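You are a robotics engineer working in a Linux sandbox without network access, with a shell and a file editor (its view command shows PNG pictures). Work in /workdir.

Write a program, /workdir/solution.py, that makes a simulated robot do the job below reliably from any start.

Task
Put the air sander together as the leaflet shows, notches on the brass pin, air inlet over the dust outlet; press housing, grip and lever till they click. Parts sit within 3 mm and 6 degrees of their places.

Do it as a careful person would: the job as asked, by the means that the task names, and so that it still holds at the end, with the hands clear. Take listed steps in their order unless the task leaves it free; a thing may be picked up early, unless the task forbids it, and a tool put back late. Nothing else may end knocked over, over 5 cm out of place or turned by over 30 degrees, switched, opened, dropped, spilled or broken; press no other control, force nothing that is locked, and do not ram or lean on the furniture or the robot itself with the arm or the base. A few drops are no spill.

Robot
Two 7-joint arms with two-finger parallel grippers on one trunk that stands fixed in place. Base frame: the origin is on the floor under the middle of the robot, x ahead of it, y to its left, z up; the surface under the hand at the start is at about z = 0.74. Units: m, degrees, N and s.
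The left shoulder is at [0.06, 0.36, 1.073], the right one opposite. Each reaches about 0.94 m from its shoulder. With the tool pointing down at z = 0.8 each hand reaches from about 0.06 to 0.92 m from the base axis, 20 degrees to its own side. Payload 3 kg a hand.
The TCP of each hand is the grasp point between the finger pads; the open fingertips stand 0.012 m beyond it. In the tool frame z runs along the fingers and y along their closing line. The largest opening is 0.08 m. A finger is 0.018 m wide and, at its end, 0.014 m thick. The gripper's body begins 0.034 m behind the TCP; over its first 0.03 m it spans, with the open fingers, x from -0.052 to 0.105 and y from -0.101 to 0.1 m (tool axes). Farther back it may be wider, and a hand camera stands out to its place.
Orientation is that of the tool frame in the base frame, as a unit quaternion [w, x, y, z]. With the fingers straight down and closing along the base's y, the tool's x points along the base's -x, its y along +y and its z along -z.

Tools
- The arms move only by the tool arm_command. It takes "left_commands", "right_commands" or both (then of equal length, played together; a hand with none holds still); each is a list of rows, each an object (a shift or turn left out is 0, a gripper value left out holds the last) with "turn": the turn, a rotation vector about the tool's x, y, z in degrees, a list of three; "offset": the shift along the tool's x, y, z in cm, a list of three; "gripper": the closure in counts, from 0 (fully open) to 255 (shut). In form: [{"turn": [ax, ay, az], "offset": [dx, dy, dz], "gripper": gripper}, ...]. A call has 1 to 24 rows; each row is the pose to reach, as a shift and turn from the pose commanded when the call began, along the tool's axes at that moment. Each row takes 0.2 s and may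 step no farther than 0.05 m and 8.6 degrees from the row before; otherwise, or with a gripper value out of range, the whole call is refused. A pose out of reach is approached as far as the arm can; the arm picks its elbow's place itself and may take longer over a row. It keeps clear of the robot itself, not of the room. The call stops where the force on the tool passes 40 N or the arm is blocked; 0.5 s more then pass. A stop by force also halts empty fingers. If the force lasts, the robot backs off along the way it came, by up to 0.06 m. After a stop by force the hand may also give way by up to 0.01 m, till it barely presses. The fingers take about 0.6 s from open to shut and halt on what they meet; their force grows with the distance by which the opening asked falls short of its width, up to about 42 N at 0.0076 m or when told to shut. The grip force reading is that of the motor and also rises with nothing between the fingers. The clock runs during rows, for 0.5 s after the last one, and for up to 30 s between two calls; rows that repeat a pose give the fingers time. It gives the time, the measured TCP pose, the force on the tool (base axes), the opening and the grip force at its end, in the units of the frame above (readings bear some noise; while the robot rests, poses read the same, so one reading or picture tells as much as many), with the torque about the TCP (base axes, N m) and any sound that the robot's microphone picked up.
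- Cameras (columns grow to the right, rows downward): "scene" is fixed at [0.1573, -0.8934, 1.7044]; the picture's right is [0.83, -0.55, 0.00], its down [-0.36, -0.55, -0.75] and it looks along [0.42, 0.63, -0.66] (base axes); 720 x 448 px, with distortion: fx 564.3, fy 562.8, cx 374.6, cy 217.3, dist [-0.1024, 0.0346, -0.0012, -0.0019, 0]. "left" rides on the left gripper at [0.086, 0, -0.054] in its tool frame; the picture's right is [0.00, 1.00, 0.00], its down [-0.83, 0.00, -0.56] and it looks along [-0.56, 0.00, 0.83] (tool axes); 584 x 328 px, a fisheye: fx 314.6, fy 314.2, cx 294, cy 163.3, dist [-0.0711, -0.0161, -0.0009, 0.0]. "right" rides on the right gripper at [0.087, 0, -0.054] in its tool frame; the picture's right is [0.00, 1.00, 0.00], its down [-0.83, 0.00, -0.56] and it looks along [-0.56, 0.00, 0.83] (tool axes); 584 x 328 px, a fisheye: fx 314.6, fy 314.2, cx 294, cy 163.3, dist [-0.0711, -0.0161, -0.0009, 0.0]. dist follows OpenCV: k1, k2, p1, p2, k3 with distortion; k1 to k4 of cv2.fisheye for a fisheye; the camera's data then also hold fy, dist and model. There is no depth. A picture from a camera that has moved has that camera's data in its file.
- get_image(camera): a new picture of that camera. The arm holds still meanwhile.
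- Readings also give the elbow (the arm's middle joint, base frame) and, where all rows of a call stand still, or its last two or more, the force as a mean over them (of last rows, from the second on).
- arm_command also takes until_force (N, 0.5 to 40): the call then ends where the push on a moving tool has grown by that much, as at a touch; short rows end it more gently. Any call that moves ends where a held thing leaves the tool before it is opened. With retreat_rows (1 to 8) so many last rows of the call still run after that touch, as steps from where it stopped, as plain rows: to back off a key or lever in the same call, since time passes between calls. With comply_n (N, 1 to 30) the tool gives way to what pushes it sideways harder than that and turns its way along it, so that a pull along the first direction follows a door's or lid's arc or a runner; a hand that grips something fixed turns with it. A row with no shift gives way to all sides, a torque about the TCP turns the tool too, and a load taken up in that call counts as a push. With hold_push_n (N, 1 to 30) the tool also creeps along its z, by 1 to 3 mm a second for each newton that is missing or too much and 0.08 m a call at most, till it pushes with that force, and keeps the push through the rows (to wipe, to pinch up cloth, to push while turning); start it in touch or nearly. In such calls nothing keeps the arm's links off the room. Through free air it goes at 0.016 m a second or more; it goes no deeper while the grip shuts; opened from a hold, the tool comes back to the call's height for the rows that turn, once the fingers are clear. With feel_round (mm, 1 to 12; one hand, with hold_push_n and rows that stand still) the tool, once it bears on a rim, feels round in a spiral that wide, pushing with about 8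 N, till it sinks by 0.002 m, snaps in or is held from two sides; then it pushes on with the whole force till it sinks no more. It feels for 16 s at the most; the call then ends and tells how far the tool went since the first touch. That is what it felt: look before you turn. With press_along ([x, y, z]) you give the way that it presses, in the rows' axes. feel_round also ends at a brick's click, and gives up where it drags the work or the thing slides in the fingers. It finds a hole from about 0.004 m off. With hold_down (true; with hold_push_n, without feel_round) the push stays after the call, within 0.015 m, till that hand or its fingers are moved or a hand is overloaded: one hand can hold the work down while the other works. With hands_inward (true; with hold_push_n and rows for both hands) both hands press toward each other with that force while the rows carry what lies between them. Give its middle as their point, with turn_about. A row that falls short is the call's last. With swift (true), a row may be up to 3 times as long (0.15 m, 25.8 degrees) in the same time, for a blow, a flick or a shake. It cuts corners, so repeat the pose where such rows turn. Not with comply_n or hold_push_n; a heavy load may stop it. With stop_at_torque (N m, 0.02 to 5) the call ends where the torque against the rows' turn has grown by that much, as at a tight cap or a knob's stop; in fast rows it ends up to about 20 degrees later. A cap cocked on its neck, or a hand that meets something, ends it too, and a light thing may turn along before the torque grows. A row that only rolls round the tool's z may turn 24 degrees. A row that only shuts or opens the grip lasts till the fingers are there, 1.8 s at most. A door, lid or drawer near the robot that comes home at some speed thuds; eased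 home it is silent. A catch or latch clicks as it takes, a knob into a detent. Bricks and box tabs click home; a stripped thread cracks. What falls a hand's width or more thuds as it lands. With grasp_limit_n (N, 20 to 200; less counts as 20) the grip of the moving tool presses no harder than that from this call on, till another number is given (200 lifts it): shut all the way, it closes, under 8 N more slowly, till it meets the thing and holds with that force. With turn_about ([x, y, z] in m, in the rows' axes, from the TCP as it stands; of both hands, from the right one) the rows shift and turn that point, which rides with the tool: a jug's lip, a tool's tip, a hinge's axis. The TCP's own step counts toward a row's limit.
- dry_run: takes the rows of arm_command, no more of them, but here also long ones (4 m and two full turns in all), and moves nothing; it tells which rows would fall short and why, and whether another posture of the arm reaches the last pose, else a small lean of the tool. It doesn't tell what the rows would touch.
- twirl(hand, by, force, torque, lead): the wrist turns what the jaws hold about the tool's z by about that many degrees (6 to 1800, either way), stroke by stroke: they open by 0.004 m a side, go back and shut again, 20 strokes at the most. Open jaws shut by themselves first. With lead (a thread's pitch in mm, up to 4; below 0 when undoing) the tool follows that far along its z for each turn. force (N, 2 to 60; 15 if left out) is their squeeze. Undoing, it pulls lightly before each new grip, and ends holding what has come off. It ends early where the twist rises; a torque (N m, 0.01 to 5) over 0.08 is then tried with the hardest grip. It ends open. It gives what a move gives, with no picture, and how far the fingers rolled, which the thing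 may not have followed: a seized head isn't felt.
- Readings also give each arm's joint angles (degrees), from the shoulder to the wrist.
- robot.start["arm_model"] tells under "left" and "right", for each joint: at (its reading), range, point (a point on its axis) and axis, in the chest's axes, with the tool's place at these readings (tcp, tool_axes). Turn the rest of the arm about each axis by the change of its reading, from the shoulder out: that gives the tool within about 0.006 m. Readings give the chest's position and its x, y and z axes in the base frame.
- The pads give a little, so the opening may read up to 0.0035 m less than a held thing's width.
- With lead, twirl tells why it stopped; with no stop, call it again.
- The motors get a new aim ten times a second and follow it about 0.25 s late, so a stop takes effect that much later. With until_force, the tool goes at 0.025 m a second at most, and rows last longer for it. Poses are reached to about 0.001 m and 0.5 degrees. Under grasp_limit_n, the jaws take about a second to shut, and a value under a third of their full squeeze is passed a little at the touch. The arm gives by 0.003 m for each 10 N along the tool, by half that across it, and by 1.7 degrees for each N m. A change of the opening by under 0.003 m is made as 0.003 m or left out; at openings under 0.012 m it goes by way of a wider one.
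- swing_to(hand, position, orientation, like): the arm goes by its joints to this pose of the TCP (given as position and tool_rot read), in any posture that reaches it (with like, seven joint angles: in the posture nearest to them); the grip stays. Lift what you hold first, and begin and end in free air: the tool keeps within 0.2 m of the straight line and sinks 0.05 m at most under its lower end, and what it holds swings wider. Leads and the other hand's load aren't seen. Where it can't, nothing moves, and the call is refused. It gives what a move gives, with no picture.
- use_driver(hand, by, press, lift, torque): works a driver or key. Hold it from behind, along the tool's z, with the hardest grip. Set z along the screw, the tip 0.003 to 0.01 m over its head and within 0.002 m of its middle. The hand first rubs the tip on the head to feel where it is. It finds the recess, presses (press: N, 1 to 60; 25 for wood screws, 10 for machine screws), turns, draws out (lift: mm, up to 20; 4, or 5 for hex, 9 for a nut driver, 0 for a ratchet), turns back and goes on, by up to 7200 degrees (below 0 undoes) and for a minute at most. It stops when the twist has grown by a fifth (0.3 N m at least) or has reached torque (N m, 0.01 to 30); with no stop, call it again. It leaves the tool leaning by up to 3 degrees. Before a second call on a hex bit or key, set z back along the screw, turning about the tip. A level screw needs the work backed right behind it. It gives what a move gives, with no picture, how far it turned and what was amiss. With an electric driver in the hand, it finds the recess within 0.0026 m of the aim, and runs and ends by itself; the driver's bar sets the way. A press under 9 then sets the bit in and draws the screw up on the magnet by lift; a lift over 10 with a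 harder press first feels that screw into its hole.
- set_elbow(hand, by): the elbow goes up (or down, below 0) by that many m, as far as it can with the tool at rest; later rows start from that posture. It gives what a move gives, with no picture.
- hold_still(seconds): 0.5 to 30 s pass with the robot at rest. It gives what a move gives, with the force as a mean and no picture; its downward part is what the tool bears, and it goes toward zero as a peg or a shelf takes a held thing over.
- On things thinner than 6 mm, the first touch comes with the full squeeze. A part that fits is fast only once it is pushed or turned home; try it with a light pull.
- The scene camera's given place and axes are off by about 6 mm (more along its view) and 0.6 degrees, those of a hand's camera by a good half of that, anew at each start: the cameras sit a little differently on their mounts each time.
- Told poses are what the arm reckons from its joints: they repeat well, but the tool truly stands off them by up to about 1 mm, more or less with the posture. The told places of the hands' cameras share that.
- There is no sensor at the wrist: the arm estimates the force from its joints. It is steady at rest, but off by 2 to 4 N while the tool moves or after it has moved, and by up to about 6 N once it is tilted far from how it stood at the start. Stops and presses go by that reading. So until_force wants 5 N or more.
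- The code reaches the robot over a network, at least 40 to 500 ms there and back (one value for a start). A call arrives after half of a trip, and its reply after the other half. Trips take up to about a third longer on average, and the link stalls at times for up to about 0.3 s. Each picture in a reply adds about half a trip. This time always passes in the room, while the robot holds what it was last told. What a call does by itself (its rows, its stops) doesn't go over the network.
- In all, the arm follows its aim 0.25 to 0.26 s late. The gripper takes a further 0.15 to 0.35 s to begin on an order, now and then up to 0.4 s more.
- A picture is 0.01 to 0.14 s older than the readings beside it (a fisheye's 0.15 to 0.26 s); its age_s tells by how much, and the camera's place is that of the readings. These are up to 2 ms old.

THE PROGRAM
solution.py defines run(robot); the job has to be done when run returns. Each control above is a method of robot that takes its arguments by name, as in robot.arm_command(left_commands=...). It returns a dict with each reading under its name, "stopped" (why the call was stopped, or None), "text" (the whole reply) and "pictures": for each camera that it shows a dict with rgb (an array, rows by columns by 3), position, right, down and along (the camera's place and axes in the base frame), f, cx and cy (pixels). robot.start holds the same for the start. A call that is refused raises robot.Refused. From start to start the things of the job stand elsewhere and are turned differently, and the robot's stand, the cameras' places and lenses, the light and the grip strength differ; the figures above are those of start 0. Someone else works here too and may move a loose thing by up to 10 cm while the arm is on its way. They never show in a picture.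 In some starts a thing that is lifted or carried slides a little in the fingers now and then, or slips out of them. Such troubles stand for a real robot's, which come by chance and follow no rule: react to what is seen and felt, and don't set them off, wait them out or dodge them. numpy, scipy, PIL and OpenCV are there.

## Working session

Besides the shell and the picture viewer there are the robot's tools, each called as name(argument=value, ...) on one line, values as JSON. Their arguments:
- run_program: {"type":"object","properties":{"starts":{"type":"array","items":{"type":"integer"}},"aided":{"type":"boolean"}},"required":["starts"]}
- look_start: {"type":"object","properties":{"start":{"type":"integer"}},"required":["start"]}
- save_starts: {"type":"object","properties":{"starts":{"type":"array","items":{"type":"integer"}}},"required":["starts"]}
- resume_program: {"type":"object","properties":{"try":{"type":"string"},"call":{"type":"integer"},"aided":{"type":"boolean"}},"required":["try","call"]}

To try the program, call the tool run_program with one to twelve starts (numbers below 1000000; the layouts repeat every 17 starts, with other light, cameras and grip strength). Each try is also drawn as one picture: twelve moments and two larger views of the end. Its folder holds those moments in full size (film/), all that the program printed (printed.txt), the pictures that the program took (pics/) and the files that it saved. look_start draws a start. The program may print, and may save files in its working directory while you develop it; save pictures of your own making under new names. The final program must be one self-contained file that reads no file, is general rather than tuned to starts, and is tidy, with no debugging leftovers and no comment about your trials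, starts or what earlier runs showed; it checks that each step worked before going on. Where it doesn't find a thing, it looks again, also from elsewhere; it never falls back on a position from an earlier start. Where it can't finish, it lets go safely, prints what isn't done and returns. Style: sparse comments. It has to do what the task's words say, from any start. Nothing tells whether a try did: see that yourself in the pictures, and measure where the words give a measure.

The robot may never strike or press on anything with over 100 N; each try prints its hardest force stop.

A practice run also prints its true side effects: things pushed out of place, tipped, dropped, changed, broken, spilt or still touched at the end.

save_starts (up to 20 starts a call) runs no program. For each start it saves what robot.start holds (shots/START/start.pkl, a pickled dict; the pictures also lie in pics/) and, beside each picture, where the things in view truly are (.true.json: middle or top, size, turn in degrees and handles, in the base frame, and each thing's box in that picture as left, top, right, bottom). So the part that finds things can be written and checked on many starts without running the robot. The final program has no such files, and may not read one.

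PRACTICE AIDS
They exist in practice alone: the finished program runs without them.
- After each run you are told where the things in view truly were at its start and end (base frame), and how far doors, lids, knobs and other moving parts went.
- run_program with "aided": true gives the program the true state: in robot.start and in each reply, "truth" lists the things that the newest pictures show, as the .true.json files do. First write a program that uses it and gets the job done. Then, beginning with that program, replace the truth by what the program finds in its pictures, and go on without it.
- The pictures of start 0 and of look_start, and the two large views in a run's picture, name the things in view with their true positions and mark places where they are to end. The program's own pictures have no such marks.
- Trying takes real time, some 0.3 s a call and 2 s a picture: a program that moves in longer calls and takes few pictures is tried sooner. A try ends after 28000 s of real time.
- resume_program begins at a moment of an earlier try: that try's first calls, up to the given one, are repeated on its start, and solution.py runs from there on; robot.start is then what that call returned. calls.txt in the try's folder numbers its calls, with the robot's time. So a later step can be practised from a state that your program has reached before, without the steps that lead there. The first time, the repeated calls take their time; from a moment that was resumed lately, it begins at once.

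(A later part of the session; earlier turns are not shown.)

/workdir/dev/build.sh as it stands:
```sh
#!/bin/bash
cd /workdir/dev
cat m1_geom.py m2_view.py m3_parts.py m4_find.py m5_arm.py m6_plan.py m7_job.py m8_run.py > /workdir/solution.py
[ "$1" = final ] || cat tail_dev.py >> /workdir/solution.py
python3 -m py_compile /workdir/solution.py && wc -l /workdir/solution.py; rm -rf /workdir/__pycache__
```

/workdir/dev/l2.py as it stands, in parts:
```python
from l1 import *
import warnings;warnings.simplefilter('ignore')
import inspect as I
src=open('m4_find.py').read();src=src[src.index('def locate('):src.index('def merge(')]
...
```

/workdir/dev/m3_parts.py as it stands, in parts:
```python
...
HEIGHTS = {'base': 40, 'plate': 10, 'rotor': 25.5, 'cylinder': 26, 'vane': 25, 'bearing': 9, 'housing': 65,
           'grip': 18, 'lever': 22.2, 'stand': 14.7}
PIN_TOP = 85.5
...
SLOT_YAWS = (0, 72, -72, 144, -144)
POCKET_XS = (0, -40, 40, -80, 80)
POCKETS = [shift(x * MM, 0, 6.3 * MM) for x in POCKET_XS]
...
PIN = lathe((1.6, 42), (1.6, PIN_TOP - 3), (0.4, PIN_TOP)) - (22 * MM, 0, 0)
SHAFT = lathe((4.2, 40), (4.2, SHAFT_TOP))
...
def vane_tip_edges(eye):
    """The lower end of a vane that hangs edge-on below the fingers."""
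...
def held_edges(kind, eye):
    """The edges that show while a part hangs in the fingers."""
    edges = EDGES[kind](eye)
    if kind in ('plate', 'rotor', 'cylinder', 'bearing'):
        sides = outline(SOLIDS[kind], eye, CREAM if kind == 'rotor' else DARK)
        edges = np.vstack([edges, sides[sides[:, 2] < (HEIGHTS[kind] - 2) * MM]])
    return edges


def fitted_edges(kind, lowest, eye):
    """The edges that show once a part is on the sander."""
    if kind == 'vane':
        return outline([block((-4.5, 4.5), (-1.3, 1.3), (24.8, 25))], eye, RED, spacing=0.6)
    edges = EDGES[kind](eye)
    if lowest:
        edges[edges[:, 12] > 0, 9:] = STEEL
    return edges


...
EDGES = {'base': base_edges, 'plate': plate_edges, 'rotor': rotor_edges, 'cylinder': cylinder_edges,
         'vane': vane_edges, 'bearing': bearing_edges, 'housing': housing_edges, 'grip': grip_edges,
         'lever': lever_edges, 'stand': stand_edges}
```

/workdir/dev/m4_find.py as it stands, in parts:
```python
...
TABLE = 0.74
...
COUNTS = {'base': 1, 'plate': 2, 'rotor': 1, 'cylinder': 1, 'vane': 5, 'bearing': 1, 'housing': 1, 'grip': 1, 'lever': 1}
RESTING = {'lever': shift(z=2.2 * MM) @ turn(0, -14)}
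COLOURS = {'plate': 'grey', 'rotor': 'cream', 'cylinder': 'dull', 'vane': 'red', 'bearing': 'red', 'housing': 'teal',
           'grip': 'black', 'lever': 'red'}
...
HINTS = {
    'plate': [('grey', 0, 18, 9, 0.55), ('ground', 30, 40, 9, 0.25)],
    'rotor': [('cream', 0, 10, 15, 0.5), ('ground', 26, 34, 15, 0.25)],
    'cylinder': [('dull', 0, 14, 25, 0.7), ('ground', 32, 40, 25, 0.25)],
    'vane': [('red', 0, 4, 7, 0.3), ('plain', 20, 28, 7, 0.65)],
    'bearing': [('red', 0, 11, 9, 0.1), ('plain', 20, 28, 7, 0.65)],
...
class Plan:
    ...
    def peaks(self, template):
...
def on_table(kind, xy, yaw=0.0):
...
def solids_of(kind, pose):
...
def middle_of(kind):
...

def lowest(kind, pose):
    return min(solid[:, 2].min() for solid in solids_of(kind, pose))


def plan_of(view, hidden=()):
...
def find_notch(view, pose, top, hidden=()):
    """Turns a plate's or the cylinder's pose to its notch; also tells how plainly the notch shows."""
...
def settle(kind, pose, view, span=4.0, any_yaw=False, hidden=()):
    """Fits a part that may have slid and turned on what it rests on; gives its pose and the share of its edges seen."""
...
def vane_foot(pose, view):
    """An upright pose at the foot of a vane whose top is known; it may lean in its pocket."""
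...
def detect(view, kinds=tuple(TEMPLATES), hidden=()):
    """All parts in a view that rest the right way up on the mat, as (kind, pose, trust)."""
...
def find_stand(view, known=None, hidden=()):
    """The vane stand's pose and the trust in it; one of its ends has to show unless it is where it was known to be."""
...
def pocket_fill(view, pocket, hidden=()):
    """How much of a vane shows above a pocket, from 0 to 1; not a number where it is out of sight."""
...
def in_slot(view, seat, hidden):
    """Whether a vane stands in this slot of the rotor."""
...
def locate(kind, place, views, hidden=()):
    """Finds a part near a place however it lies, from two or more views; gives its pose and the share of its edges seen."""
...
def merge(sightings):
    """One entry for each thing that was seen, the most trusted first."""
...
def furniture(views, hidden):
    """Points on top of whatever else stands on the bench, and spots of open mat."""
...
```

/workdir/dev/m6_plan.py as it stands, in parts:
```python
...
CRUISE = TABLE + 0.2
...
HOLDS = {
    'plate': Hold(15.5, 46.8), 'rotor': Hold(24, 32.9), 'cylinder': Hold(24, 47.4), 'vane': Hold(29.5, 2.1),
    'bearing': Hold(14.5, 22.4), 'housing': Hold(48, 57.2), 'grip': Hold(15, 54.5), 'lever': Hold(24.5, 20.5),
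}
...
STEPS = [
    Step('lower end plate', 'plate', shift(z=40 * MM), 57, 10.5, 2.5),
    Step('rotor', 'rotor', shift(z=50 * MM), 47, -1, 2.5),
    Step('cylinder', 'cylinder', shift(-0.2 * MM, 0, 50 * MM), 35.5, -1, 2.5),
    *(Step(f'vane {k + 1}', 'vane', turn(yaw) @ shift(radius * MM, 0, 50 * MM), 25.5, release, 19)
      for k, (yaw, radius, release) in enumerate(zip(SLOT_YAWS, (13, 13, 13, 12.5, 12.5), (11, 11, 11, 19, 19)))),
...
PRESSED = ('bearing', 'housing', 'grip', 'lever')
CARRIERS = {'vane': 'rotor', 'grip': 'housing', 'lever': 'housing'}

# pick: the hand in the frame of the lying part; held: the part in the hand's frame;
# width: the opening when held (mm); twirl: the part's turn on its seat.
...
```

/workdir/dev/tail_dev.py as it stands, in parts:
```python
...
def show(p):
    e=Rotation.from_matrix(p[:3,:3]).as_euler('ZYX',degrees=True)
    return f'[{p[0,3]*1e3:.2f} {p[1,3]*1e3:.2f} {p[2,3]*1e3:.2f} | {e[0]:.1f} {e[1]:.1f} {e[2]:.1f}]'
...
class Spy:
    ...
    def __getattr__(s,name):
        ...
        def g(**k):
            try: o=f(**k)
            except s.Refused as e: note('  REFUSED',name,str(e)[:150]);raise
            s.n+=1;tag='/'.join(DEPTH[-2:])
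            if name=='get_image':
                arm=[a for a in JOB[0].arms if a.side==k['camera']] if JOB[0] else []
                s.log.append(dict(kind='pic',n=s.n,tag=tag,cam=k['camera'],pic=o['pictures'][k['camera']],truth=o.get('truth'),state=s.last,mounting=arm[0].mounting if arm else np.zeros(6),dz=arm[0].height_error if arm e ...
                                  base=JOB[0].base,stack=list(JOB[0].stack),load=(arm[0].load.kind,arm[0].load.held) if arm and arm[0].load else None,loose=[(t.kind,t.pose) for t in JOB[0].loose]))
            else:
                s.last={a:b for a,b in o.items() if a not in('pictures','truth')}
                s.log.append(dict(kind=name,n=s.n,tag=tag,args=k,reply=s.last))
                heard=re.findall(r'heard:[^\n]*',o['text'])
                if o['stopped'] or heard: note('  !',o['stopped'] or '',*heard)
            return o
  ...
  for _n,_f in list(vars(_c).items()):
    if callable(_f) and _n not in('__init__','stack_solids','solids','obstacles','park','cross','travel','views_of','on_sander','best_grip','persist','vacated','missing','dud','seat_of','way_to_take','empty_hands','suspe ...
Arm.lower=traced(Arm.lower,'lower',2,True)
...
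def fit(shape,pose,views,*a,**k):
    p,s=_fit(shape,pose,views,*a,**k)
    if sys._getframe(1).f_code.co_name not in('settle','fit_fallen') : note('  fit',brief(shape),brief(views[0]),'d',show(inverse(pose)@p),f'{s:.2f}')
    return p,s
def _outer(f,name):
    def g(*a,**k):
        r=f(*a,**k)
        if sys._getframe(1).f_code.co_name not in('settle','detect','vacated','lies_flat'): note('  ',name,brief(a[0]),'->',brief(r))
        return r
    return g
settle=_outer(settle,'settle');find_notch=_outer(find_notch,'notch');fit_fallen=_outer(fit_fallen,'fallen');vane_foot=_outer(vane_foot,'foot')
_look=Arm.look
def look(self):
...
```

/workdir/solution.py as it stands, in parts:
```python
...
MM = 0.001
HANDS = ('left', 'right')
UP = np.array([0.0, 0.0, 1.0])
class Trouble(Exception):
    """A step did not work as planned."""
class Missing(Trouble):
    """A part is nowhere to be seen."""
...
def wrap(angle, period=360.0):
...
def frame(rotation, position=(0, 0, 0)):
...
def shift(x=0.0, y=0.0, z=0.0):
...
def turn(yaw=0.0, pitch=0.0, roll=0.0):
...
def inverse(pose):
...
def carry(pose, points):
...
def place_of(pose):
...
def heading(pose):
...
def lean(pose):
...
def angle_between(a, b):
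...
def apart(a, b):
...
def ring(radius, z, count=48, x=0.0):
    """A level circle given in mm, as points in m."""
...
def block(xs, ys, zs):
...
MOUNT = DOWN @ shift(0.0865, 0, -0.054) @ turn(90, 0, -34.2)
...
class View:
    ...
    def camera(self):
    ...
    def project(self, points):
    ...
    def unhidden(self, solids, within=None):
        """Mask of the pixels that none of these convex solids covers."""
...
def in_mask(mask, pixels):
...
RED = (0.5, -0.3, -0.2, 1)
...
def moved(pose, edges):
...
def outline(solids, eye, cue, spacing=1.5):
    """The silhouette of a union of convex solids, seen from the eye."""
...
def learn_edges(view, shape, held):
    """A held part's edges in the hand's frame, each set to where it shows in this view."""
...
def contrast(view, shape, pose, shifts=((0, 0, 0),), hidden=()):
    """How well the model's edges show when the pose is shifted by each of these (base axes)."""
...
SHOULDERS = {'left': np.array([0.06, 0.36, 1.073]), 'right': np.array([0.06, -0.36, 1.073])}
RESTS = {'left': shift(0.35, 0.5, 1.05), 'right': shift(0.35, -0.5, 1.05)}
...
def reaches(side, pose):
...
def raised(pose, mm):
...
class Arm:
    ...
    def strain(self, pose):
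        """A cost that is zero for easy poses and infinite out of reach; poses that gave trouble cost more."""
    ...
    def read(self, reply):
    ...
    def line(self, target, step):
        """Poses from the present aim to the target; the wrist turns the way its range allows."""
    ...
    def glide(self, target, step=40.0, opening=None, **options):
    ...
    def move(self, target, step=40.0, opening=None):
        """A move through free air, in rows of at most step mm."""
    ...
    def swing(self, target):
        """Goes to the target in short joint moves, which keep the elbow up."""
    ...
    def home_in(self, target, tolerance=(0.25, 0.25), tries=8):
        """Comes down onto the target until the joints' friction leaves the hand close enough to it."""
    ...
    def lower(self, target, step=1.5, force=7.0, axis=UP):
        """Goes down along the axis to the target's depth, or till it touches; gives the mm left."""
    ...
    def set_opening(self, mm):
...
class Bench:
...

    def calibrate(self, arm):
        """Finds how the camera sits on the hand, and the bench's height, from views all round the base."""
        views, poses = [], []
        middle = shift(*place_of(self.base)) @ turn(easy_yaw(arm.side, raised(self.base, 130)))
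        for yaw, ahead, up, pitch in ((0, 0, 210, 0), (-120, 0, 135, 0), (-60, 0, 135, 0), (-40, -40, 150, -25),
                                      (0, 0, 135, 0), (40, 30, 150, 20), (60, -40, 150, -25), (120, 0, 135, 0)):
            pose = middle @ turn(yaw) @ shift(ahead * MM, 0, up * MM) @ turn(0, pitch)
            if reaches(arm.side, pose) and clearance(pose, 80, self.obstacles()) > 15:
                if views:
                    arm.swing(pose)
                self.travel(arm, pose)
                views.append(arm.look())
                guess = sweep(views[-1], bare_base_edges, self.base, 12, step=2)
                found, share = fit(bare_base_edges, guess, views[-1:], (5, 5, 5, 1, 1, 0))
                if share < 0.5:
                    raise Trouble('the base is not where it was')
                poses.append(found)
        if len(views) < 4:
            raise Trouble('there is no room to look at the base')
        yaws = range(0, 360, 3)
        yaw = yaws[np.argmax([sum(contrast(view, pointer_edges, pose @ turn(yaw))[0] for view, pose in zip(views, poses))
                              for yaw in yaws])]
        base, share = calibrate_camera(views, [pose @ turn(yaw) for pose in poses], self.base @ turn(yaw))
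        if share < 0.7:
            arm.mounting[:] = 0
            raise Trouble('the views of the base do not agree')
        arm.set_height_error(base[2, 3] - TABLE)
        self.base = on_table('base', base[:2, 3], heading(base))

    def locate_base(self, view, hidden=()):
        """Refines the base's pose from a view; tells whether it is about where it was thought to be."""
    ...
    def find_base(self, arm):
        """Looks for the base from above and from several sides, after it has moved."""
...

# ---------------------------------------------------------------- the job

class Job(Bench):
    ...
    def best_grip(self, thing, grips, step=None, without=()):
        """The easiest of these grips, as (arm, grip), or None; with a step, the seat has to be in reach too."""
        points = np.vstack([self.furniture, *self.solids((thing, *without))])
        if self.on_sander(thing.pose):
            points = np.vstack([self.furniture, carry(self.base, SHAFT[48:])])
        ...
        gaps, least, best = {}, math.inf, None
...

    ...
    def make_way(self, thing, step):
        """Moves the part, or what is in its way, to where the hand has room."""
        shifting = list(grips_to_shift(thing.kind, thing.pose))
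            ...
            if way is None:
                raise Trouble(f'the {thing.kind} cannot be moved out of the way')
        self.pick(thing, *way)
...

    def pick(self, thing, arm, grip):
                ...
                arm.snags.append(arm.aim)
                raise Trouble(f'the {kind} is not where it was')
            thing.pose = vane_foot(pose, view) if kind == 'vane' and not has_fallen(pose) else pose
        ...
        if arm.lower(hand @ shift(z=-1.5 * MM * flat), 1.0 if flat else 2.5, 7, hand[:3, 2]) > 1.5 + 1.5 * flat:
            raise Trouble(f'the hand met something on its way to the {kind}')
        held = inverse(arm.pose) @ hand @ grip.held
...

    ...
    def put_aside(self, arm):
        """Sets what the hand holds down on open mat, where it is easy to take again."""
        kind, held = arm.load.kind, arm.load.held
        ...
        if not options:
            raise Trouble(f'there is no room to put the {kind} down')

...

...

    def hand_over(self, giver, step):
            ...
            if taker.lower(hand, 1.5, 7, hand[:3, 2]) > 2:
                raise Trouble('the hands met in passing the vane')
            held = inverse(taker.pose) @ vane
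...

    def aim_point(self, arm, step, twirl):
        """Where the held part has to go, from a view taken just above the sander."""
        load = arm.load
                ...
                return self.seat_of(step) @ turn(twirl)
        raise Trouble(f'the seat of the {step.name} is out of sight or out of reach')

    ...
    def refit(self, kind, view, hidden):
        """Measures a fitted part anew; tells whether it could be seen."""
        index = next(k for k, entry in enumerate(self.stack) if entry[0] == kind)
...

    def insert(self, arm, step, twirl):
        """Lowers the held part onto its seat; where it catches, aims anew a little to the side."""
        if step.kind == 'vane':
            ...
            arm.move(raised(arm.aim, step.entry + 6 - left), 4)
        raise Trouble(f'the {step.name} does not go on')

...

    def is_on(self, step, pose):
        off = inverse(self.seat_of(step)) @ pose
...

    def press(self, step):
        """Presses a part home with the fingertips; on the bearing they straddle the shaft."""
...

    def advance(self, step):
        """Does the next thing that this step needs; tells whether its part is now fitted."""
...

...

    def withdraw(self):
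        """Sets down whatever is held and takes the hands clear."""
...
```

```bash
cd /workdir/dev; python3 - <<'E'
s=open('old2/m6_plan.py').read()
a=s.index("# pick: the hand in the frame")
s=s[:a]+'''# pick: the hand in the frame of the lying part; held: the part in the hand's frame; width and opening:
# the fingers' gap on the part and on the way to it (mm); twirl: the part's turn on its seat.
Grip = namedtuple('Grip', 'cost pick held width opening twirl', defaults=(0,))


def plain_grip(cost, hand, width, twirl=0):
    return Grip(cost, hand, inverse(hand), width, min(80.0, width + (26 if width < 5 or width > 50 else 21)), twirl)


def has_fallen(pose):
    return lean(pose) > 45


def clearance(pose, opening, points, pinched=None):
    """The gap in mm between these points and the hand with all that is above it.

    For a pinch of the given width the fingers need no gap, and what lies between them doesn't count.
    """
    x, y, z = carry(inverse(pose), points).T / MM
    near = (np.abs(x) < 200) & (np.abs(y) < 200)
    if not near.any():
        return 60.0
    x, y, z, inner = x[near], np.abs(y[near]), z[near], opening / 2
    boxes = ((-10, 10, inner + 16, -12), (-11, 11, inner + 21, 8), (-12, 12, inner + 36, 15),
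             (-105, 52, 101, 34), (-120, 65, 105, 64))
    beyond = np.array([[np.maximum(back - x, x - front), y - side, bottom - z] for back, front, side, bottom in boxes])
    gaps = np.linalg.norm(np.maximum(beyond, 0), axis=1) + np.minimum(beyond.max(1), 0)
    if pinched is not None:
        gaps[:3][(gaps[:3] > -1.5) | (y < pinched / 2 + 1)] = 60
    return float(min(60, gaps.min()))


def scrapes(pose, opening):
    """Whether the hand would meet the bench, or leans too far to take anything off it."""
    palm, tips = block((-105, 52), (-101, 101), (34,)), block((-8, 8), (-opening / 2 - 12, opening / 2 + 12), (-12,))
    return (lean(pose) > 40 or carry(pose, palm)[:, 2].min() < TABLE + 12 * MM
            or carry(pose, tips)[:, 2].min() < TABLE - MM)


def crowding(gap):
    return math.inf if gap < 2 else (max(0, 22 - gap) / 8) ** 2


def grips_to_fit(step, pocketed=False):
    """Ways to take a part so that it can go straight to its seat."""
    kind, (height, width) = step.kind, HOLDS[step.kind]
    up = shift(z=height * MM)
    if kind == 'vane':
        # The fingers sit outward of the vane's middle to clear the shaft. A leaning hand tips the vane upright in it.
        pivot = shift(z=4.5 * MM)
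        for flip, tip, twirl in itertools.product((0, 180), (0, 4, -4) if pocketed else (0, 4, -4, 8, -8), (0, 180)):
            hand = shift(3 * MM if twirl == 0 else -3 * MM) @ up
            grip = plain_grip((tip / 4) ** 2 + (twirl == 0), hand, width, twirl)
            yield grip._replace(pick=turn(flip) @ pivot @ turn(0, 0, tip) @ inverse(pivot) @ hand)
        return
    if kind == 'lever':
        hands = [(2 * (yaw == 0), shift(-4 * MM) @ up @ turn(yaw)) for yaw in (0, 180)]
    else:
        widest = {'plate': 60, 'cylinder': 60, 'housing': 40}.get(kind, 90)
        hands = [((abs(wrap(yaw, 180)) / 40) ** 2 * (widest < 90), up @ turn(yaw))
                 for yaw in range(0, 360, 10) if abs(wrap(yaw, 180)) <= widest]
    twirls = {'rotor': SLOT_YAWS, 'bearing': range(0, 360, 45), 'grip': range(0, 360, 45)}.get(kind, (0,))
    for (cost, hand), twirl in itertools.product(hands, twirls):
        # The fingers have to pass beside the pin and the lever's socket.
        if kind not in ('rotor', 'grip') or abs(wrap(twirl + heading(hand), 180)) < 45:
            yield plain_grip(cost, hand, width, twirl)


def vane_pinches(to_pass=False):
    """Ways to pinch a vane however it lies; to pass it on, its upper end has to stick out away from the camera."""
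    middle = middle_of('vane')
    flips = [middle @ turn(*angles) @ inverse(middle) for angles in ((0,), (180,), (0, 180), (0, 0, 180))]
    for order in itertools.permutations(range(3)):
        x, _, z = np.eye(3)[list(order)]
        length, width, depth = np.array([4.9, 1.4, 12.5])[list(order)]
        tips = middle @ frame(np.stack([x, np.cross(z, x), z], 1)) @ shift(z=max(1.5 * (depth > 2) - depth, depth - 8) * MM)
        stances = [(side * (length + back), 0, 1 + back / 3) for side in (-1, 1) for back in (0, 3)]
        stances += [(0, pitch, abs(pitch) / 7) for pitch in (0, 14, -14, 28, -28)]
        if to_pass:
            stances = stances[:2] if order[0] == 2 else []
        for (along, pitch, cost), flip in itertools.product(stances, flips):
            touch = tips @ shift(np.clip(along, 4 - length, length - 4) * MM * (order[0] == 2))
            hand = (tips @ shift(along * MM, 0, 3 * abs(math.sin(math.radians(pitch))) * MM) @ turn(0, pitch)
                    @ shift(-6 * np.sign(pitch) * MM, 0, 12 * MM))
            # Closing fingers turn a lying vane into line with them.
            for yaw in (0, 20, -20) if order[0] == 2 and not pitch else (0,):
                yield Grip(cost + abs(yaw) / 8 + (order[1] == 2), flip @ touch @ turn(yaw) @ inverse(touch) @ hand,
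                           inverse(hand), 2 * width - 0.7, 2 * width + 10)


def stand_pinches():
    """Ways to pinch one of the stand's pocket blocks by its ends."""
    for x, yaw, pitch in itertools.product(POCKET_XS[:3], (90, -90), (0, 10, -10, 20, -20)):
        hand = shift(x * MM, 0, (7.5 + 9 * abs(math.sin(math.radians(pitch)))) * MM) @ turn(yaw, pitch) @ shift(z=12 * MM)
        yield Grip(abs(x) / 8 + abs(pitch) / 7, hand, inverse(hand), 18.3, 26)


def grips_to_shift(kind, pose):
    """Ways to take a part only to put it down elsewhere; the hand may lean."""
    height, width = HOLDS[kind]
    if kind == 'vane':
        yield from vane_pinches()
    elif has_fallen(pose):
        yield from grips_to_right(kind, pose)
    else:
        yaws = {'lever': (0, 180), 'housing': (0, 20, -20, 40, -40, 180, 160, -160, 140, -140)}.get(kind, range(0, 360, 10))
        for yaw, pitch, back in itertools.product(yaws, (0, 10, -10, 20, -20, 30, -30), (4, 24) if kind == 'lever' else (0,)):
            low = max(height, 2.5 + 12 * math.cos(math.radians(pitch)) + 9 * abs(math.sin(math.radians(pitch))))
            yield plain_grip(abs(pitch) / 5, shift(-back * MM, 0, low * MM) @ turn(yaw, pitch), width)
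        for yaw in (90, -90) if kind == 'lever' else ():
            yield plain_grip(4, inverse(RESTING[kind]) @ shift(-29 * MM, 0, 13.5 * MM) @ turn(yaw), 70)


def grips_to_right(kind, pose):
    """Ways to take a part that lies on its side so that it can be set upright."""
    for sign in (1,) if kind == 'housing' else (1, -1):
        point = carry(pose, UP * (12 if sign > 0 else HEIGHTS[kind] - 12) * MM)
        yaw = math.degrees(math.atan2(-sign * pose[1, 2], -sign * pose[0, 2]))
        grip = plain_grip(0, inverse(pose) @ shift(*point) @ turn(yaw, -20) @ shift(z=8 * MM), HOLDS[kind].width)
        yield grip if sign > 0 else grip._replace(held=grip.held @ turned_over(kind))


def setting_down(kind, held):
    """A held part's pose as it is set down: a vane as it lay, other parts upright or as near as the hand can lean."""
    if kind != 'vane' and not has_fallen(held):
        return RESTING.get(kind, np.eye(4))
    pose = frame(np.round(held[:3, :3]) if kind == 'vane' else (turn(0, 45) @ held)[:3, :3])
    return shift(z=-lowest(kind, pose)) @ pose
'''
open('m6_plan.py','w').write(s)
s=open('m4_find.py').read()
s=s.replace('''def lowest(kind, pose):''','''def turned_over(kind):
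    return shift(z=HEIGHTS[kind] * MM) @ turn(0, 0, 180)


def lowest(kind, pose):''')
open('m4_find.py','w').write(s)
s=open('m3_parts.py').read()
s=s.replace('''    if kind == 'vane':
        return outline([block((-4.5, 4.5), (-1.3, 1.3), (24.8, 25))], eye, RED, spacing=0.6)
    edges = EDGES[kind](eye)
    if lowest:''','''    edges = EDGES[kind](eye)
    if first:''').replace("def fitted_edges(kind, lowest, eye)","def fitted_edges(kind, first, eye)")
open('m3_parts.py','w').write(s)
E
cat > m7_job.py <<'E'


# ---------------------------------------------------------------- the bench and the hands on it

class Thing:
    """A loose part; the pose of one that is only suspected tells no more than its place."""

    def __init__(self, kind, pose, suspected=False, staged=False):
        self.kind = kind
        self.pose = pose
        self.suspected = suspected
        self.staged = staged
        self.put_off = 0

    @property
    def middle(self):
        return self.pose @ middle_of(self.kind)

    @property
    def askew(self):
        return askew(self.kind, self.pose)


class Load:
    """A part in the fingers."""

    def __init__(self, kind, held, grip):
        self.kind = kind
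        self.held = self.first_held = held
        self.width = grip.width
        self.opening = grip.opening
        self.steady = True
        self.marks = moved(held, vane_tip_edges(carry(inverse(held), place_of(MOUNT)))) if kind == 'vane' else None

    def learn(self, view):
        """Notes how the part looks in the fingers while it still rests where it was taken."""
        pose, share = fit(EDGES[self.kind], view.hand @ self.held, [view], (1.5, 1.5, 0, 0, 0, 2), (4, 3, 2))
        if share > 0.6:
            self.held = self.first_held = inverse(view.hand) @ pose
        self.marks = learn_edges(view, partial(held_edges, self.kind), self.held)

    def follow(self, view):
        """Measures how the part has slid in the fingers since then."""
        sigma = {'vane': (1.5, 0.5, 0, 0, 0, 0), 'lever': (2, 0.2, 2, 0, 3, 0)}.get(self.kind, (2, 0.2, 2, 0.3, 2, 3))
        slide, share = fit(lambda eye: self.marks, self.held @ inverse(self.first_held), [view], sigma,
                           (11, 6, 4, 3, 2, 2), held=True)
        self.steady = share > 0.45 and np.linalg.norm(place_of(slide)) < 4 * MM and lean(slide) < 3.5
        if share > (0.8 if self.kind == 'vane' else 0.4):
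            self.held = slide @ self.first_held
            if self.kind == 'vane' and abs(slide[0, 3]) > 1.8 * MM:
                raise Trouble('the vane has slid in the fingers')

    def solids(self, hand):
        return solids_of(self.kind, hand @ self.held)


class Bench:
    """Knows where everything is, and moves the hands about to look."""

    def __init__(self, robot):
        self.arms = [Arm(robot, side) for side in HANDS]
        self.loose = []
        self.base = None
        self.stack = []
        self.stand = None
        self.furniture = np.zeros((0, 3))
        self.spots = np.zeros((0, 2))
        self.surveys = 0
        self.duds = []

    def stack_solids(self):
        return [solid for kind, seat in self.stack for solid in solids_of(kind, self.base @ seat)]

    def sander_solids(self):
        return [] if self.base is None else solids_of('base', self.base) + self.stack_solids()

    def loose_solids(self, without=()):
        return [solid for thing in self.loose if thing not in without for solid in solids_of(thing.kind, thing.pose)]

    def posts(self, level):
        """The shaft and the pin above a height in mm."""
        return [carry(self.base, np.maximum(post, (-1, -1, level * MM))) for post in (SHAFT, PIN)]

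    def obstacles(self, without=()):
        stand = [] if self.stand is None else solids_of('stand', self.stand)
        return np.vstack([self.furniture, *stand, *self.sander_solids(), *self.loose_solids(without)])

    def lookalikes(self, kind, without=()):
        """Solids that cover whatever might be taken for a part of this kind."""
        solids = self.loose_solids(without)
        if kind == 'vane':
            return solids + [carry(self.base @ seat, block((-6, 6), (-1.5, 1.5), (22, 25)))
                             for other, seat in self.stack if other == kind]
        if COLOURS[kind] in ('red', 'teal'):
            return solids
        return solids + self.sander_solids()[0 if kind in ('grip', 'cylinder') else 2:]

    def missing(self, kind):
        return COUNTS[kind] - sum(thing.kind == kind for thing in self.loose) - sum(entry[0] == kind for entry in self.stack)

    def on_sander(self, pose):
        return self.base is not None and apart(pose, self.base) < 60 * MM

    def on_stand(self, thing):
        return self.stand is not None and np.all(np.abs((inverse(self.stand) @ thing.middle)[:2, 3]) < (101 * MM, 23.5 * MM))

    def pockets(self):
        return [] if self.stand is None else [self.stand @ pocket for pocket in POCKETS]

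    def pocket_of(self, thing):
        upright = thing.kind == 'vane' and not thing.askew
        return next((pocket for pocket in self.pockets() if upright and apart(pocket, thing.pose) < 5 * MM), None)

    def park(self, arm):
        if not arm.parked:
            self.cross(arm, RESTS[arm.side])

    def cross(self, arm, target):
        """Lifts the hand to cruising height and takes it over to the target, round the leaflet."""
        if arm.aim[2, 3] < CRUISE - MM:
            if arm.aim[2, 3] < TABLE + 0.08:
                arm.move(arm.aim @ shift(z=40 * MM), 15)
            arm.move(raised(arm.aim, (CRUISE - arm.aim[2, 3]) / MM))
        target = raised(target, max(0.0, CRUISE - target[2, 3]) / MM)
        if min(clearance(pose, 80, self.furniture) for pose in arm.line(target, 30)) < 20:
            nearest = min(arm.aim[0, 3], target[0, 3], 0.72) - 0.1
            for end in (arm.aim, target):
                arm.swing(shift(nearest - end[0, 3]) @ end)
        arm.swing(target)

    def travel(self, arm, target, opening=None):
        for other in self.arms:
            if other is not arm:
                self.park(other)
        try:
            if apart(arm.aim, target) > 12 * MM or angle_between(arm.aim, target) > 12:
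                self.cross(arm, target)
            arm.move(target, 10 if target[2, 3] < min(CRUISE, arm.aim[2, 3]) else 25, opening)
        except Dropped:
            raise
        except Trouble:
            arm.snags.append(target)
            raise

    def views_of(self, place, height, arms=None, tried=None):
        """Takes pictures of a place from about this height, each from another side; yields (arm, view)."""
        tried = [] if tried is None else tried
        while True:
            points, best = self.obstacles(), (math.inf,)
            for arm, yaw, back in itertools.product(arms or self.arms, range(0, 360, 30), (0, 50, 100)):
                ahead = 0.68 * (height + 54) - 86 + back
                pose = shift(*place) @ turn(yaw) @ shift(-ahead * MM, 0, height * MM)
                cost = arm.strain(pose) + back / 25 + abs(wrap(yaw)) / 90 + 2 * arm.parked
                if cost < best[0] and all(angle_between(pose, old) > 50 for old in tried):
                    cost += crowding(clearance(pose, 80, points) - 10) + 4 * self.screened(place, pose)
                    best = min(best, (cost, arm, pose), key=lambda entry: entry[0])
            if best[0] == math.inf:
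                return
            _, arm, pose = best
            tried.append(pose)
            self.travel(arm, pose, None if arm.load else 80)
            yield arm, arm.look()

    def screened(self, place, hand):
        """Whether the sander stands between the hand's camera and a place beside it."""
        if self.base is None or apart(shift(*place), self.base) < 30 * MM:
            return False
        x, y, z = carry(inverse(self.base), np.linspace(place, place_of(hand @ MOUNT), 30)).T / MM
        return bool(np.any((np.hypot(x, y) < 45) & (z > 25) & (z < 110)))

    def survey(self):
        """Looks over the whole bench and notes where everything is; each time from slightly other places."""
        views, again = [], self.surveys
        self.surveys += 1
        for arm, spots in zip(self.arms[::-1], (((0.62, -0.28), (0.38, -0.25)),
                                                ((0.38, 0.28), (0.38, 0.0), (0.62, 0.0), (0.62, 0.3)))):
            for x, y in spots:
                self.travel(arm, shift(x - 0.04 * math.sin(again), y + 0.06 * math.sin(2 * again), TABLE + 0.3), 80)
                views.append(arm.look())
        found = merge([sighting for view in views for sighting in detect(view)])
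        bases = [pose for kind, pose, _ in found if kind == 'base']
        if bases and (self.base is None or apart(bases[0], self.base) > 10 * MM):
            self.base = bases[0]
        self.loose = []
        for kind, pose, trust in found:
            if kind != 'base' and self.missing(kind) > 0 and trust > 0.25 and not self.on_sander(pose) and not self.dud(pose):
                self.loose.append(Thing(kind, pose))
        for view in sorted(views, key=lambda view: -find_stand(view)[1]):
            self.update_stand(view)
        self.map_bench(views)
        for view in views:
            self.suspect(view)
        return views

    def map_bench(self, views):
        self.furniture, self.spots = furniture(views, self.sander_solids() + self.loose_solids())

    def dud(self, pose):
        return sum(apart(pose, dud) < 15 * MM for dud in self.duds) > 1

    def suspect(self, view):
        """Notes patches of colour that may be missing parts which lie in some odd way."""
        tall = self.furniture[self.furniture[:, 2] > TABLE + 20 * MM]
        for kind, hint in HINTS.items():
            for xy in plan_of(view, self.lookalikes(kind)).peaks(hint) if self.missing(kind) > 0 else ():
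                spot = shift(*xy, TABLE + hint[0][3] * MM)
                behind = np.any((np.abs(tall[:, 1] - xy[1]) < 8 * MM) & (tall[:, 0] < xy[0]))
                if self.missing(kind) > 0 and not behind and not self.dud(spot):
                    self.loose.append(Thing(kind, spot @ turn(0, 0, 90) @ inverse(middle_of(kind)), suspected=True))

    def move_stand(self, pose):
        for thing in filter(self.on_stand, self.loose):
            thing.pose = pose @ inverse(self.stand) @ thing.pose
        self.stand = pose

    def update_stand(self, view):
        """Brings the stand's pose up to date with a view, and notes the vanes that it shows in the pockets."""
        pose, trust = find_stand(view, self.stand, self.sander_solids())
        if pose is None:
            return
        if self.stand is None or trust > 0.6 or apart(pose, self.stand) > 15 * MM:
            self.move_stand(pose)
        for pocket in POCKETS:
            vane = Thing('vane', self.stand @ pocket)
            known = any(apart(thing.middle, vane.pose) < 8 * MM for thing in self.loose)
            if not known and self.missing('vane') > 0 and pocket_fill(view, pose @ pocket) > 0.7 and not self.dud(vane.pose):
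                self.loose.append(vane)

    def update(self, view):
        """Brings the places of the loose things up to date with a view."""
        self.update_stand(view)
        for kind, pose, trust in merge(detect(view)):
            if kind == 'base':
                if apart(pose, self.base) > 8 * MM and trust > 0.3:
                    self.base = pose
                continue
            if trust < 0.3 or self.on_sander(pose) or self.dud(pose):
                continue
            known = sorted((thing for thing in self.loose if thing.kind == kind), key=lambda thing: apart(thing.pose, pose))
            if known and not known[0].suspected and apart(known[0].pose, pose) < 8 * MM:
                continue
            gone = [thing for thing in known if thing.suspected or apart(thing.pose, pose) < 0.15 and self.vacated(view, thing)]
            if self.missing(kind) > 0 and not gone:
                self.loose.append(Thing(kind, pose))
            elif gone or (COUNTS[kind] == 1 and known and trust > 0.6):
                thing = (gone or known)[0]
                thing.pose, thing.suspected = pose, False

    def vacated(self, view, thing):
        hidden = self.sander_solids() + self.loose_solids([other for other in self.loose if other.kind == thing.kind])
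        pixels = view.project(carry(thing.pose, ring(1, HEIGHTS[thing.kind])))
        return (not thing.askew and in_mask(view.unhidden(hidden, view.clear), pixels).all()
                and settle(thing.kind, thing.pose, view)[1] < 0.45)

    def search(self, kind, place):
        """Looks round a place from higher up for a part that has gone missing there."""
        for _, view in itertools.islice(self.views_of(np.array([*place[:2], TABLE]), 290), 2):
            self.update(view)
            self.suspect(view)
            if self.missing(kind) <= 0:
                return

    def confirm(self, thing, view):
        """Refines the pose of a part that rests in the usual way, a vane in its pocket; tells whether it does."""
        pocket = self.pocket_of(thing)
        if thing.suspected or thing.askew or (thing.kind == 'vane' and pocket is None):
            return False
        pose, share = settle(thing.kind, thing.pose if pocket is None else pocket, view, 6 if pocket is None else 4, True)
        if share < 0.7 or (pocket is not None and not pocket_fill(view, pocket) > 0.6):
            return False
        thing.pose = pose
        return True

    def relocate(self, thing, views):
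        """Finds from two views how a part lies; tells whether it is there."""
        kind = thing.kind
        others = [other for other in self.loose if other is not thing]
        for pocket in self.pockets() if kind == 'vane' else ():
            if (apart(pocket, thing.middle) < 30 * MM and all(apart(pocket, other.middle) > 8 * MM for other in others)
                    and all(pocket_fill(view, pocket) > 0.8 and settle(kind, pocket, view)[1] > 0.7 for view in views)):
                thing.pose, thing.suspected = pocket, False
                return True
        pose, share = locate(kind, place_of(thing.middle), views, self.lookalikes(kind, (thing,)))
        if share < 0.7:
            return False
        if kind in ('vane', 'rotor', 'cylinder') and pose[2, 2] < 0:
            pose = pose @ turned_over(kind)
        gap = (lowest(kind, pose) - TABLE) / MM - 6 * self.on_stand(Thing(kind, pose))
        if gap > 70 and not self.on_sander(pose):
            return False
        thing.pose, thing.suspected = raised(pose, -gap if abs(gap) < 4 else 0), False
        return True

    def inspect(self, thing):
        """Looks closely at a part till its pose is certain; tells whether it is there."""
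        kind, middle, views = thing.kind, thing.middle, []
        for _, view in itertools.islice(self.views_of(np.array([*middle[:2, 3], TABLE]), 115 + HEIGHTS[kind]), 3):
            views.append(view)
            self.update(view)
            if apart(thing.middle, middle) > 45 * MM:
                return self.inspect(thing)
            usual = self.confirm(thing, view)
            if not usual and len(views) > 1:
                if not self.relocate(thing, views[-2:]):
                    if self.vacated(view, thing):
                        break
                elif kind == 'vane' or thing.askew:
                    return True
                else:
                    usual = self.confirm(thing, view)
            if usual and (kind not in ('plate', 'cylinder') or find_notch(view, thing.pose, HEIGHTS[kind])[1] > 0.15):
                return True
        self.loose.remove(thing)
        self.duds.append(middle)
        self.search(kind, place_of(middle))
        return False

    def find(self, kind):
        """A part of this kind with its pose made certain; one that has strayed comes first."""
        surveys = self.surveys
        for _ in range(12):
            choices = [thing for thing in self.loose if thing.kind == kind]
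            if choices:
                thing = min(choices, key=lambda thing: (thing.put_off, not thing.staged, self.pocket_of(thing) is not None,
                                                        thing.pose[0, 3] - 0.2 * thing.pose[1, 3]))
                if self.inspect(thing):
                    return thing
            elif self.surveys < surveys + 2:
                self.survey()
        raise Missing(f'no {kind} can be found')

E
python3 - <<'E'
s=open('/workdir/dev/old2/m7_job.py').read()
a=s.index("    def calibrate(self, arm):");b=s.index("# ---------------------------------------------------------------- the job")
open('/workdir/dev/m7_job.py','a').write(s[a:b])
E
cat >> m7_job.py <<'E'
# ---------------------------------------------------------------- the job

class Job(Bench):
    def __init__(self, robot):
        super().__init__(robot)
        self.brought = False
        self.last_seen = None
        self.drawn = 0.0

    def best_grip(self, thing, grips, step=None, without=(), margin=0):
        """The easiest of these grips, as (arm, grip), or None; with a step, the seat has to be in reach too."""
        points = self.obstacles((thing, *without))
        snug = thing.kind in ('vane', 'stand') or thing.askew
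        if self.on_sander(thing.pose) and not snug:
            points = np.vstack([self.furniture, carry(self.base, SHAFT[48:])])
        points = points[np.linalg.norm(points[:, :2] - thing.pose[:2, 3], axis=1) < 0.26]
        gaps, least, best = {}, math.inf, None
        for grip, arm in itertools.product(grips, self.arms):
            hand = thing.pose @ grip.pick
            if scrapes(hand, grip.opening):
                continue
            placing = self.base @ step.seat @ turn(grip.twirl) @ inverse(grip.held) if step else None
            cost = grip.cost + arm.strain(hand) + 1.5 * arm.parked + (arm.strain(placing) if step else 0)
            if cost < least:
                key = grip.pick.tobytes()
                if key not in gaps:
                    gaps[key] = clearance(hand, grip.opening, points, grip.width if snug else None)
                cost += crowding(gaps[key] - margin)
            if cost < least and step:
                cost += crowding(clearance(placing, 80, self.furniture))
            if cost < least:
                least, best = cost, (arm, grip)
        return best

    def way_to_take(self, thing, step, without=(), margin=0):
        """The arm and grip that bring a part nearer to its seat, or None."""
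        if thing.askew:
            grips = vane_pinches(to_pass=True) if thing.kind == 'vane' else grips_to_shift(thing.kind, thing.pose)
            return self.best_grip(thing, grips, without=without)
        return self.best_grip(thing, grips_to_fit(step, self.pocket_of(thing) is not None), step, without, margin)

    def make_way(self, thing, step):
        """Moves the part, or what is in its way, to where the hand has room."""
        shifting = list(grips_to_shift(thing.kind, thing.pose))
        way = self.best_grip(thing, shifting)
        if way is None:
            thing.put_off += 1
            if self.on_stand(thing) and self.draw_stand():
                return
            others = sorted((other for other in self.loose if other is not thing and self.pocket_of(other) is None),
                            key=lambda other: apart(other.pose, thing.pose) - HEIGHTS[other.kind] * MM)[:3]
            for count, other in itertools.product((1, 3), others):
                without = (other, *others[1:count]) if count > 1 else (other,)
                if self.best_grip(thing, shifting, without=without) or self.way_to_take(thing, step, without):
                    break
            else:
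                if thing.put_off > 1:
                    self.survey()
                raise Trouble(f'the {thing.kind} cannot be reached')
            if not self.inspect(other):
                return
            thing = other
            way = self.best_grip(thing, grips_to_shift(thing.kind, thing.pose))
            if way is None:
                raise Trouble(f'the {thing.kind} cannot be moved out of the way')
        self.pick(thing, *way)
        self.put_aside(way[0])

    def draw_stand(self):
        """Slides the vane stand a little toward the robot, away from the leaflet; tells whether there was room to."""
        toward = -math.copysign(1, self.stand[0, 1])
        beside = self.loose_solids(list(filter(self.on_stand, self.loose))) + self.sander_solids()
        x, y, _ = carry(inverse(self.stand), np.vstack([self.furniture, *beside])).T / MM
        room = min([32 - self.drawn, *(toward * y[(np.abs(x) < 108) & (toward * y > 0)] - 28)])
        stand = Thing('stand', self.stand)
        way = self.best_grip(stand, stand_pinches())
        if room < 8 or way is None:
            return False
        arm, grip = way
        held = self.grasp(stand, arm, grip)
        self.drawn += room
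        arm.glide(shift(*stand.pose[:3, 1] * toward * room * MM) @ arm.aim, 3, until_force=15)
        pose = arm.pose @ held
        self.move_stand(on_table('stand', pose[:2, 3], heading(pose)))
        arm.set_opening(grip.opening)
        arm.move(arm.aim @ shift(z=55 * MM), 10)
        return True

    def grasp(self, thing, arm, grip):
        """Closes the fingers on a thing after a last look at it; gives its pose in the hand."""
        kind = thing.kind
        self.travel(arm, thing.pose @ grip.pick @ shift(z=55 * MM), grip.opening)
        view = arm.look()
        if thing.askew or not self.on_sander(thing.pose):
            pose, share = settle(kind, thing.pose, view, 6 if kind == 'vane' else 3)
            if share < 0.6 or apart(pose, thing.pose) > 7 * MM:
                arm.snags.append(arm.aim)
                thing.suspected = kind == 'vane'
                raise Trouble(f'the {kind} is not where it was')
            thing.pose = pose if self.pocket_of(thing) is None else vane_foot(pose, view)
        hand = thing.pose @ grip.pick
        # For a vane that lies flat the fingertips go down till they touch.
        flat = kind == 'vane' and abs(grip.pick[1, 2]) > 0.7
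        arm.snags.append(hand)
        arm.move(hand @ shift(z=26 * MM), 10)
        arm.home_in(hand @ shift(z=20 * MM), (0.4, 0.4))
        if arm.lower(hand @ shift(z=-2.5 * MM * flat), 1.0 if flat else 2.5, 7, hand[:3, 2]) > (4.5 if flat else 1.5):
            raise Trouble(f'the hand met something on its way to the {kind}')
        held = inverse(arm.pose) @ hand @ grip.held
        held[1, 3] = grip.held[1, 3]
        self.close_on(arm, kind, grip)
        arm.snags.pop()
        return held

    def close_on(self, arm, kind, grip):
        # The palm grip is soft, so it gets only a light squeeze.
        arm.set_opening(54 if kind == 'grip' else 0)
        if abs(arm.opening / MM - grip.width) > {'vane': 1.2, 'grip': 4.0}.get(kind, 3.0):
            arm.set_opening(grip.opening)
            raise Trouble(f'the fingers missed the {kind}')
        for each in self.arms:
            each.clicked = False

    def pick(self, thing, arm, grip):
        arm.load = Load(thing.kind, self.grasp(thing, arm, grip), grip)
        if thing in self.loose:
            self.loose.remove(thing)
        if thing.kind != 'vane' and not thing.askew:
            arm.load.learn(arm.look())
        arm.move(raised(arm.aim, 60) if self.on_sander(thing.pose) else arm.aim @ shift(z=40 * MM), 6)

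    def let_go(self, arm):
        load, arm.load = arm.load, None
        arm.set_opening(load.width + 12)
        arm.move(arm.aim @ shift(z=55 * MM), 10)

    def put_aside(self, arm):
        """Sets what the hand holds down on open mat, where it is easy to take again."""
        kind, held = arm.load.kind, arm.load.held
        step = next(step for step in STEPS[len(self.stack):] if step.kind == kind)
        rest, points = setting_down(kind, held), self.obstacles()
        tall = points[points[:, 2] > TABLE + (0 if kind == 'housing' else 40) * MM]
        options = []
        for spot in self.spots:
            room = np.linalg.norm(points[:, :2] - spot, axis=1).min() / MM - (70 if kind in ('housing', 'lever') else 30)
            far = min(np.linalg.norm(tall[:, :2] - spot, axis=1).min() / MM, 200)
            for yaw in range(0, 360, 45) if room > 25 else ():
                pose = shift(*spot, TABLE) @ turn(yaw) @ rest
                hand = pose @ inverse(held)
                options.append((arm.strain(hand) + (200 - far) / 15 + max(0, 70 - room) / 15 + apart(hand, arm.aim) / 0.15
                                + 20 * max(0, np.linalg.norm(spot - SHOULDERS[arm.side][:2]) - 0.65)
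                                + 30 * max(0, 0.42 - spot[0]), pose, hand))
        options = sorted((option for option in options if option[0] < math.inf), key=lambda option: option[0])
        options = [option[1:] for option in options[:200] if clearance(option[2], 80, points) > 15]
        if not options:
            raise Trouble(f'there is no room to put the {kind} down')

        def lying(pose):
            return Thing(kind, pose if kind == 'vane' else on_table(kind, pose[:2, 3], heading(pose)), staged=True)

        pose, hand = next((option for option in options if self.way_to_take(lying(option[0]), step)), options[0])
        self.travel(arm, raised(hand, 15))
        arm.lower(raised(hand, -5), 1.0, 6)
        self.loose.append(lying(pose))
        self.let_go(arm)

    def hand_over(self, giver, step):
        """Passes a vane that is pinched at one end to the other hand, which takes the free end by its faces."""
        taker = next(arm for arm in self.arms if arm is not giver)
        station = shift(0.45, 0, TABLE + 0.27) @ turn(0, 0, 45 if giver.side == 'left' else -45)
        self.travel(giver, max((station @ turn(spin) @ inverse(giver.load.held) for spin in range(0, 360, 90)),
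                               key=lambda pose: pose[2, 2]))
        vane = giver.pose @ giver.load.held
        grip = min((grip for grip in grips_to_fit(step) if lean(grip.pick) < 1 and (vane @ grip.pick)[::2, 0].sum() > 0),
                   key=lambda grip: grip.cost + taker.strain(self.base @ step.seat @ turn(grip.twirl) @ inverse(grip.held)))
        hand = vane @ grip.pick
        self.cross(taker, hand @ shift(z=150 * MM))
        try:
            taker.move(hand @ shift(z=25 * MM), 15, 20)
            taker.home_in(hand @ shift(z=12 * MM), (0.4, 0.4))
            if taker.lower(hand, 1.5, 7, hand[:3, 2]) > 2:
                raise Trouble('the hands met in passing the vane')
            held = inverse(taker.pose) @ vane
            self.close_on(taker, 'vane', grip)
            taker.load, giver.load = Load('vane', shift(held[0, 3], 0, held[2, 3]), grip), None
            giver.set_opening(30)
        finally:
            taker.move(taker.aim @ shift(z=100 * MM), 10)
        return taker, grip

    def aim_point(self, arm, step, twirl):
        """Where the held part has to go, from a view taken just above the sander."""
        load = arm.load
        # A lever that points at the camera hides what is below it.
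        asides = (70, -70, 70, -70) if step.kind == 'lever' and load.held[0, 0] > 0 else (0, 0, 50, -50)
        for aside in asides:
            above = raised(self.base @ step.seat @ turn(twirl) @ inverse(load.held), step.entry + 45) @ shift(0, aside * MM)
            if not reaches(arm.side, above) or clearance(above, 80, self.furniture) < 2:
                continue
            self.travel(arm, above)
            view = arm.look()
            load.follow(view)
            hidden = load.solids(view.hand)
            if not self.locate_base(view, hidden):
                self.find_base(arm)
            elif step.kind not in CARRIERS or self.refit(CARRIERS[step.kind], view, hidden):
                return self.seat_of(step) @ turn(twirl)
        raise Trouble(f'the seat of the {step.name} is out of sight or out of reach')

    def index_of(self, kind):
        return next(index for index, step in enumerate(STEPS) if step.kind == kind)

    def seat_of(self, step):
        if step.kind not in CARRIERS:
            return self.base @ step.seat
        index = self.index_of(CARRIERS[step.kind])
        return self.base @ self.stack[index][1] @ inverse(STEPS[index].seat) @ step.seat

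    def refit(self, kind, view, hidden=()):
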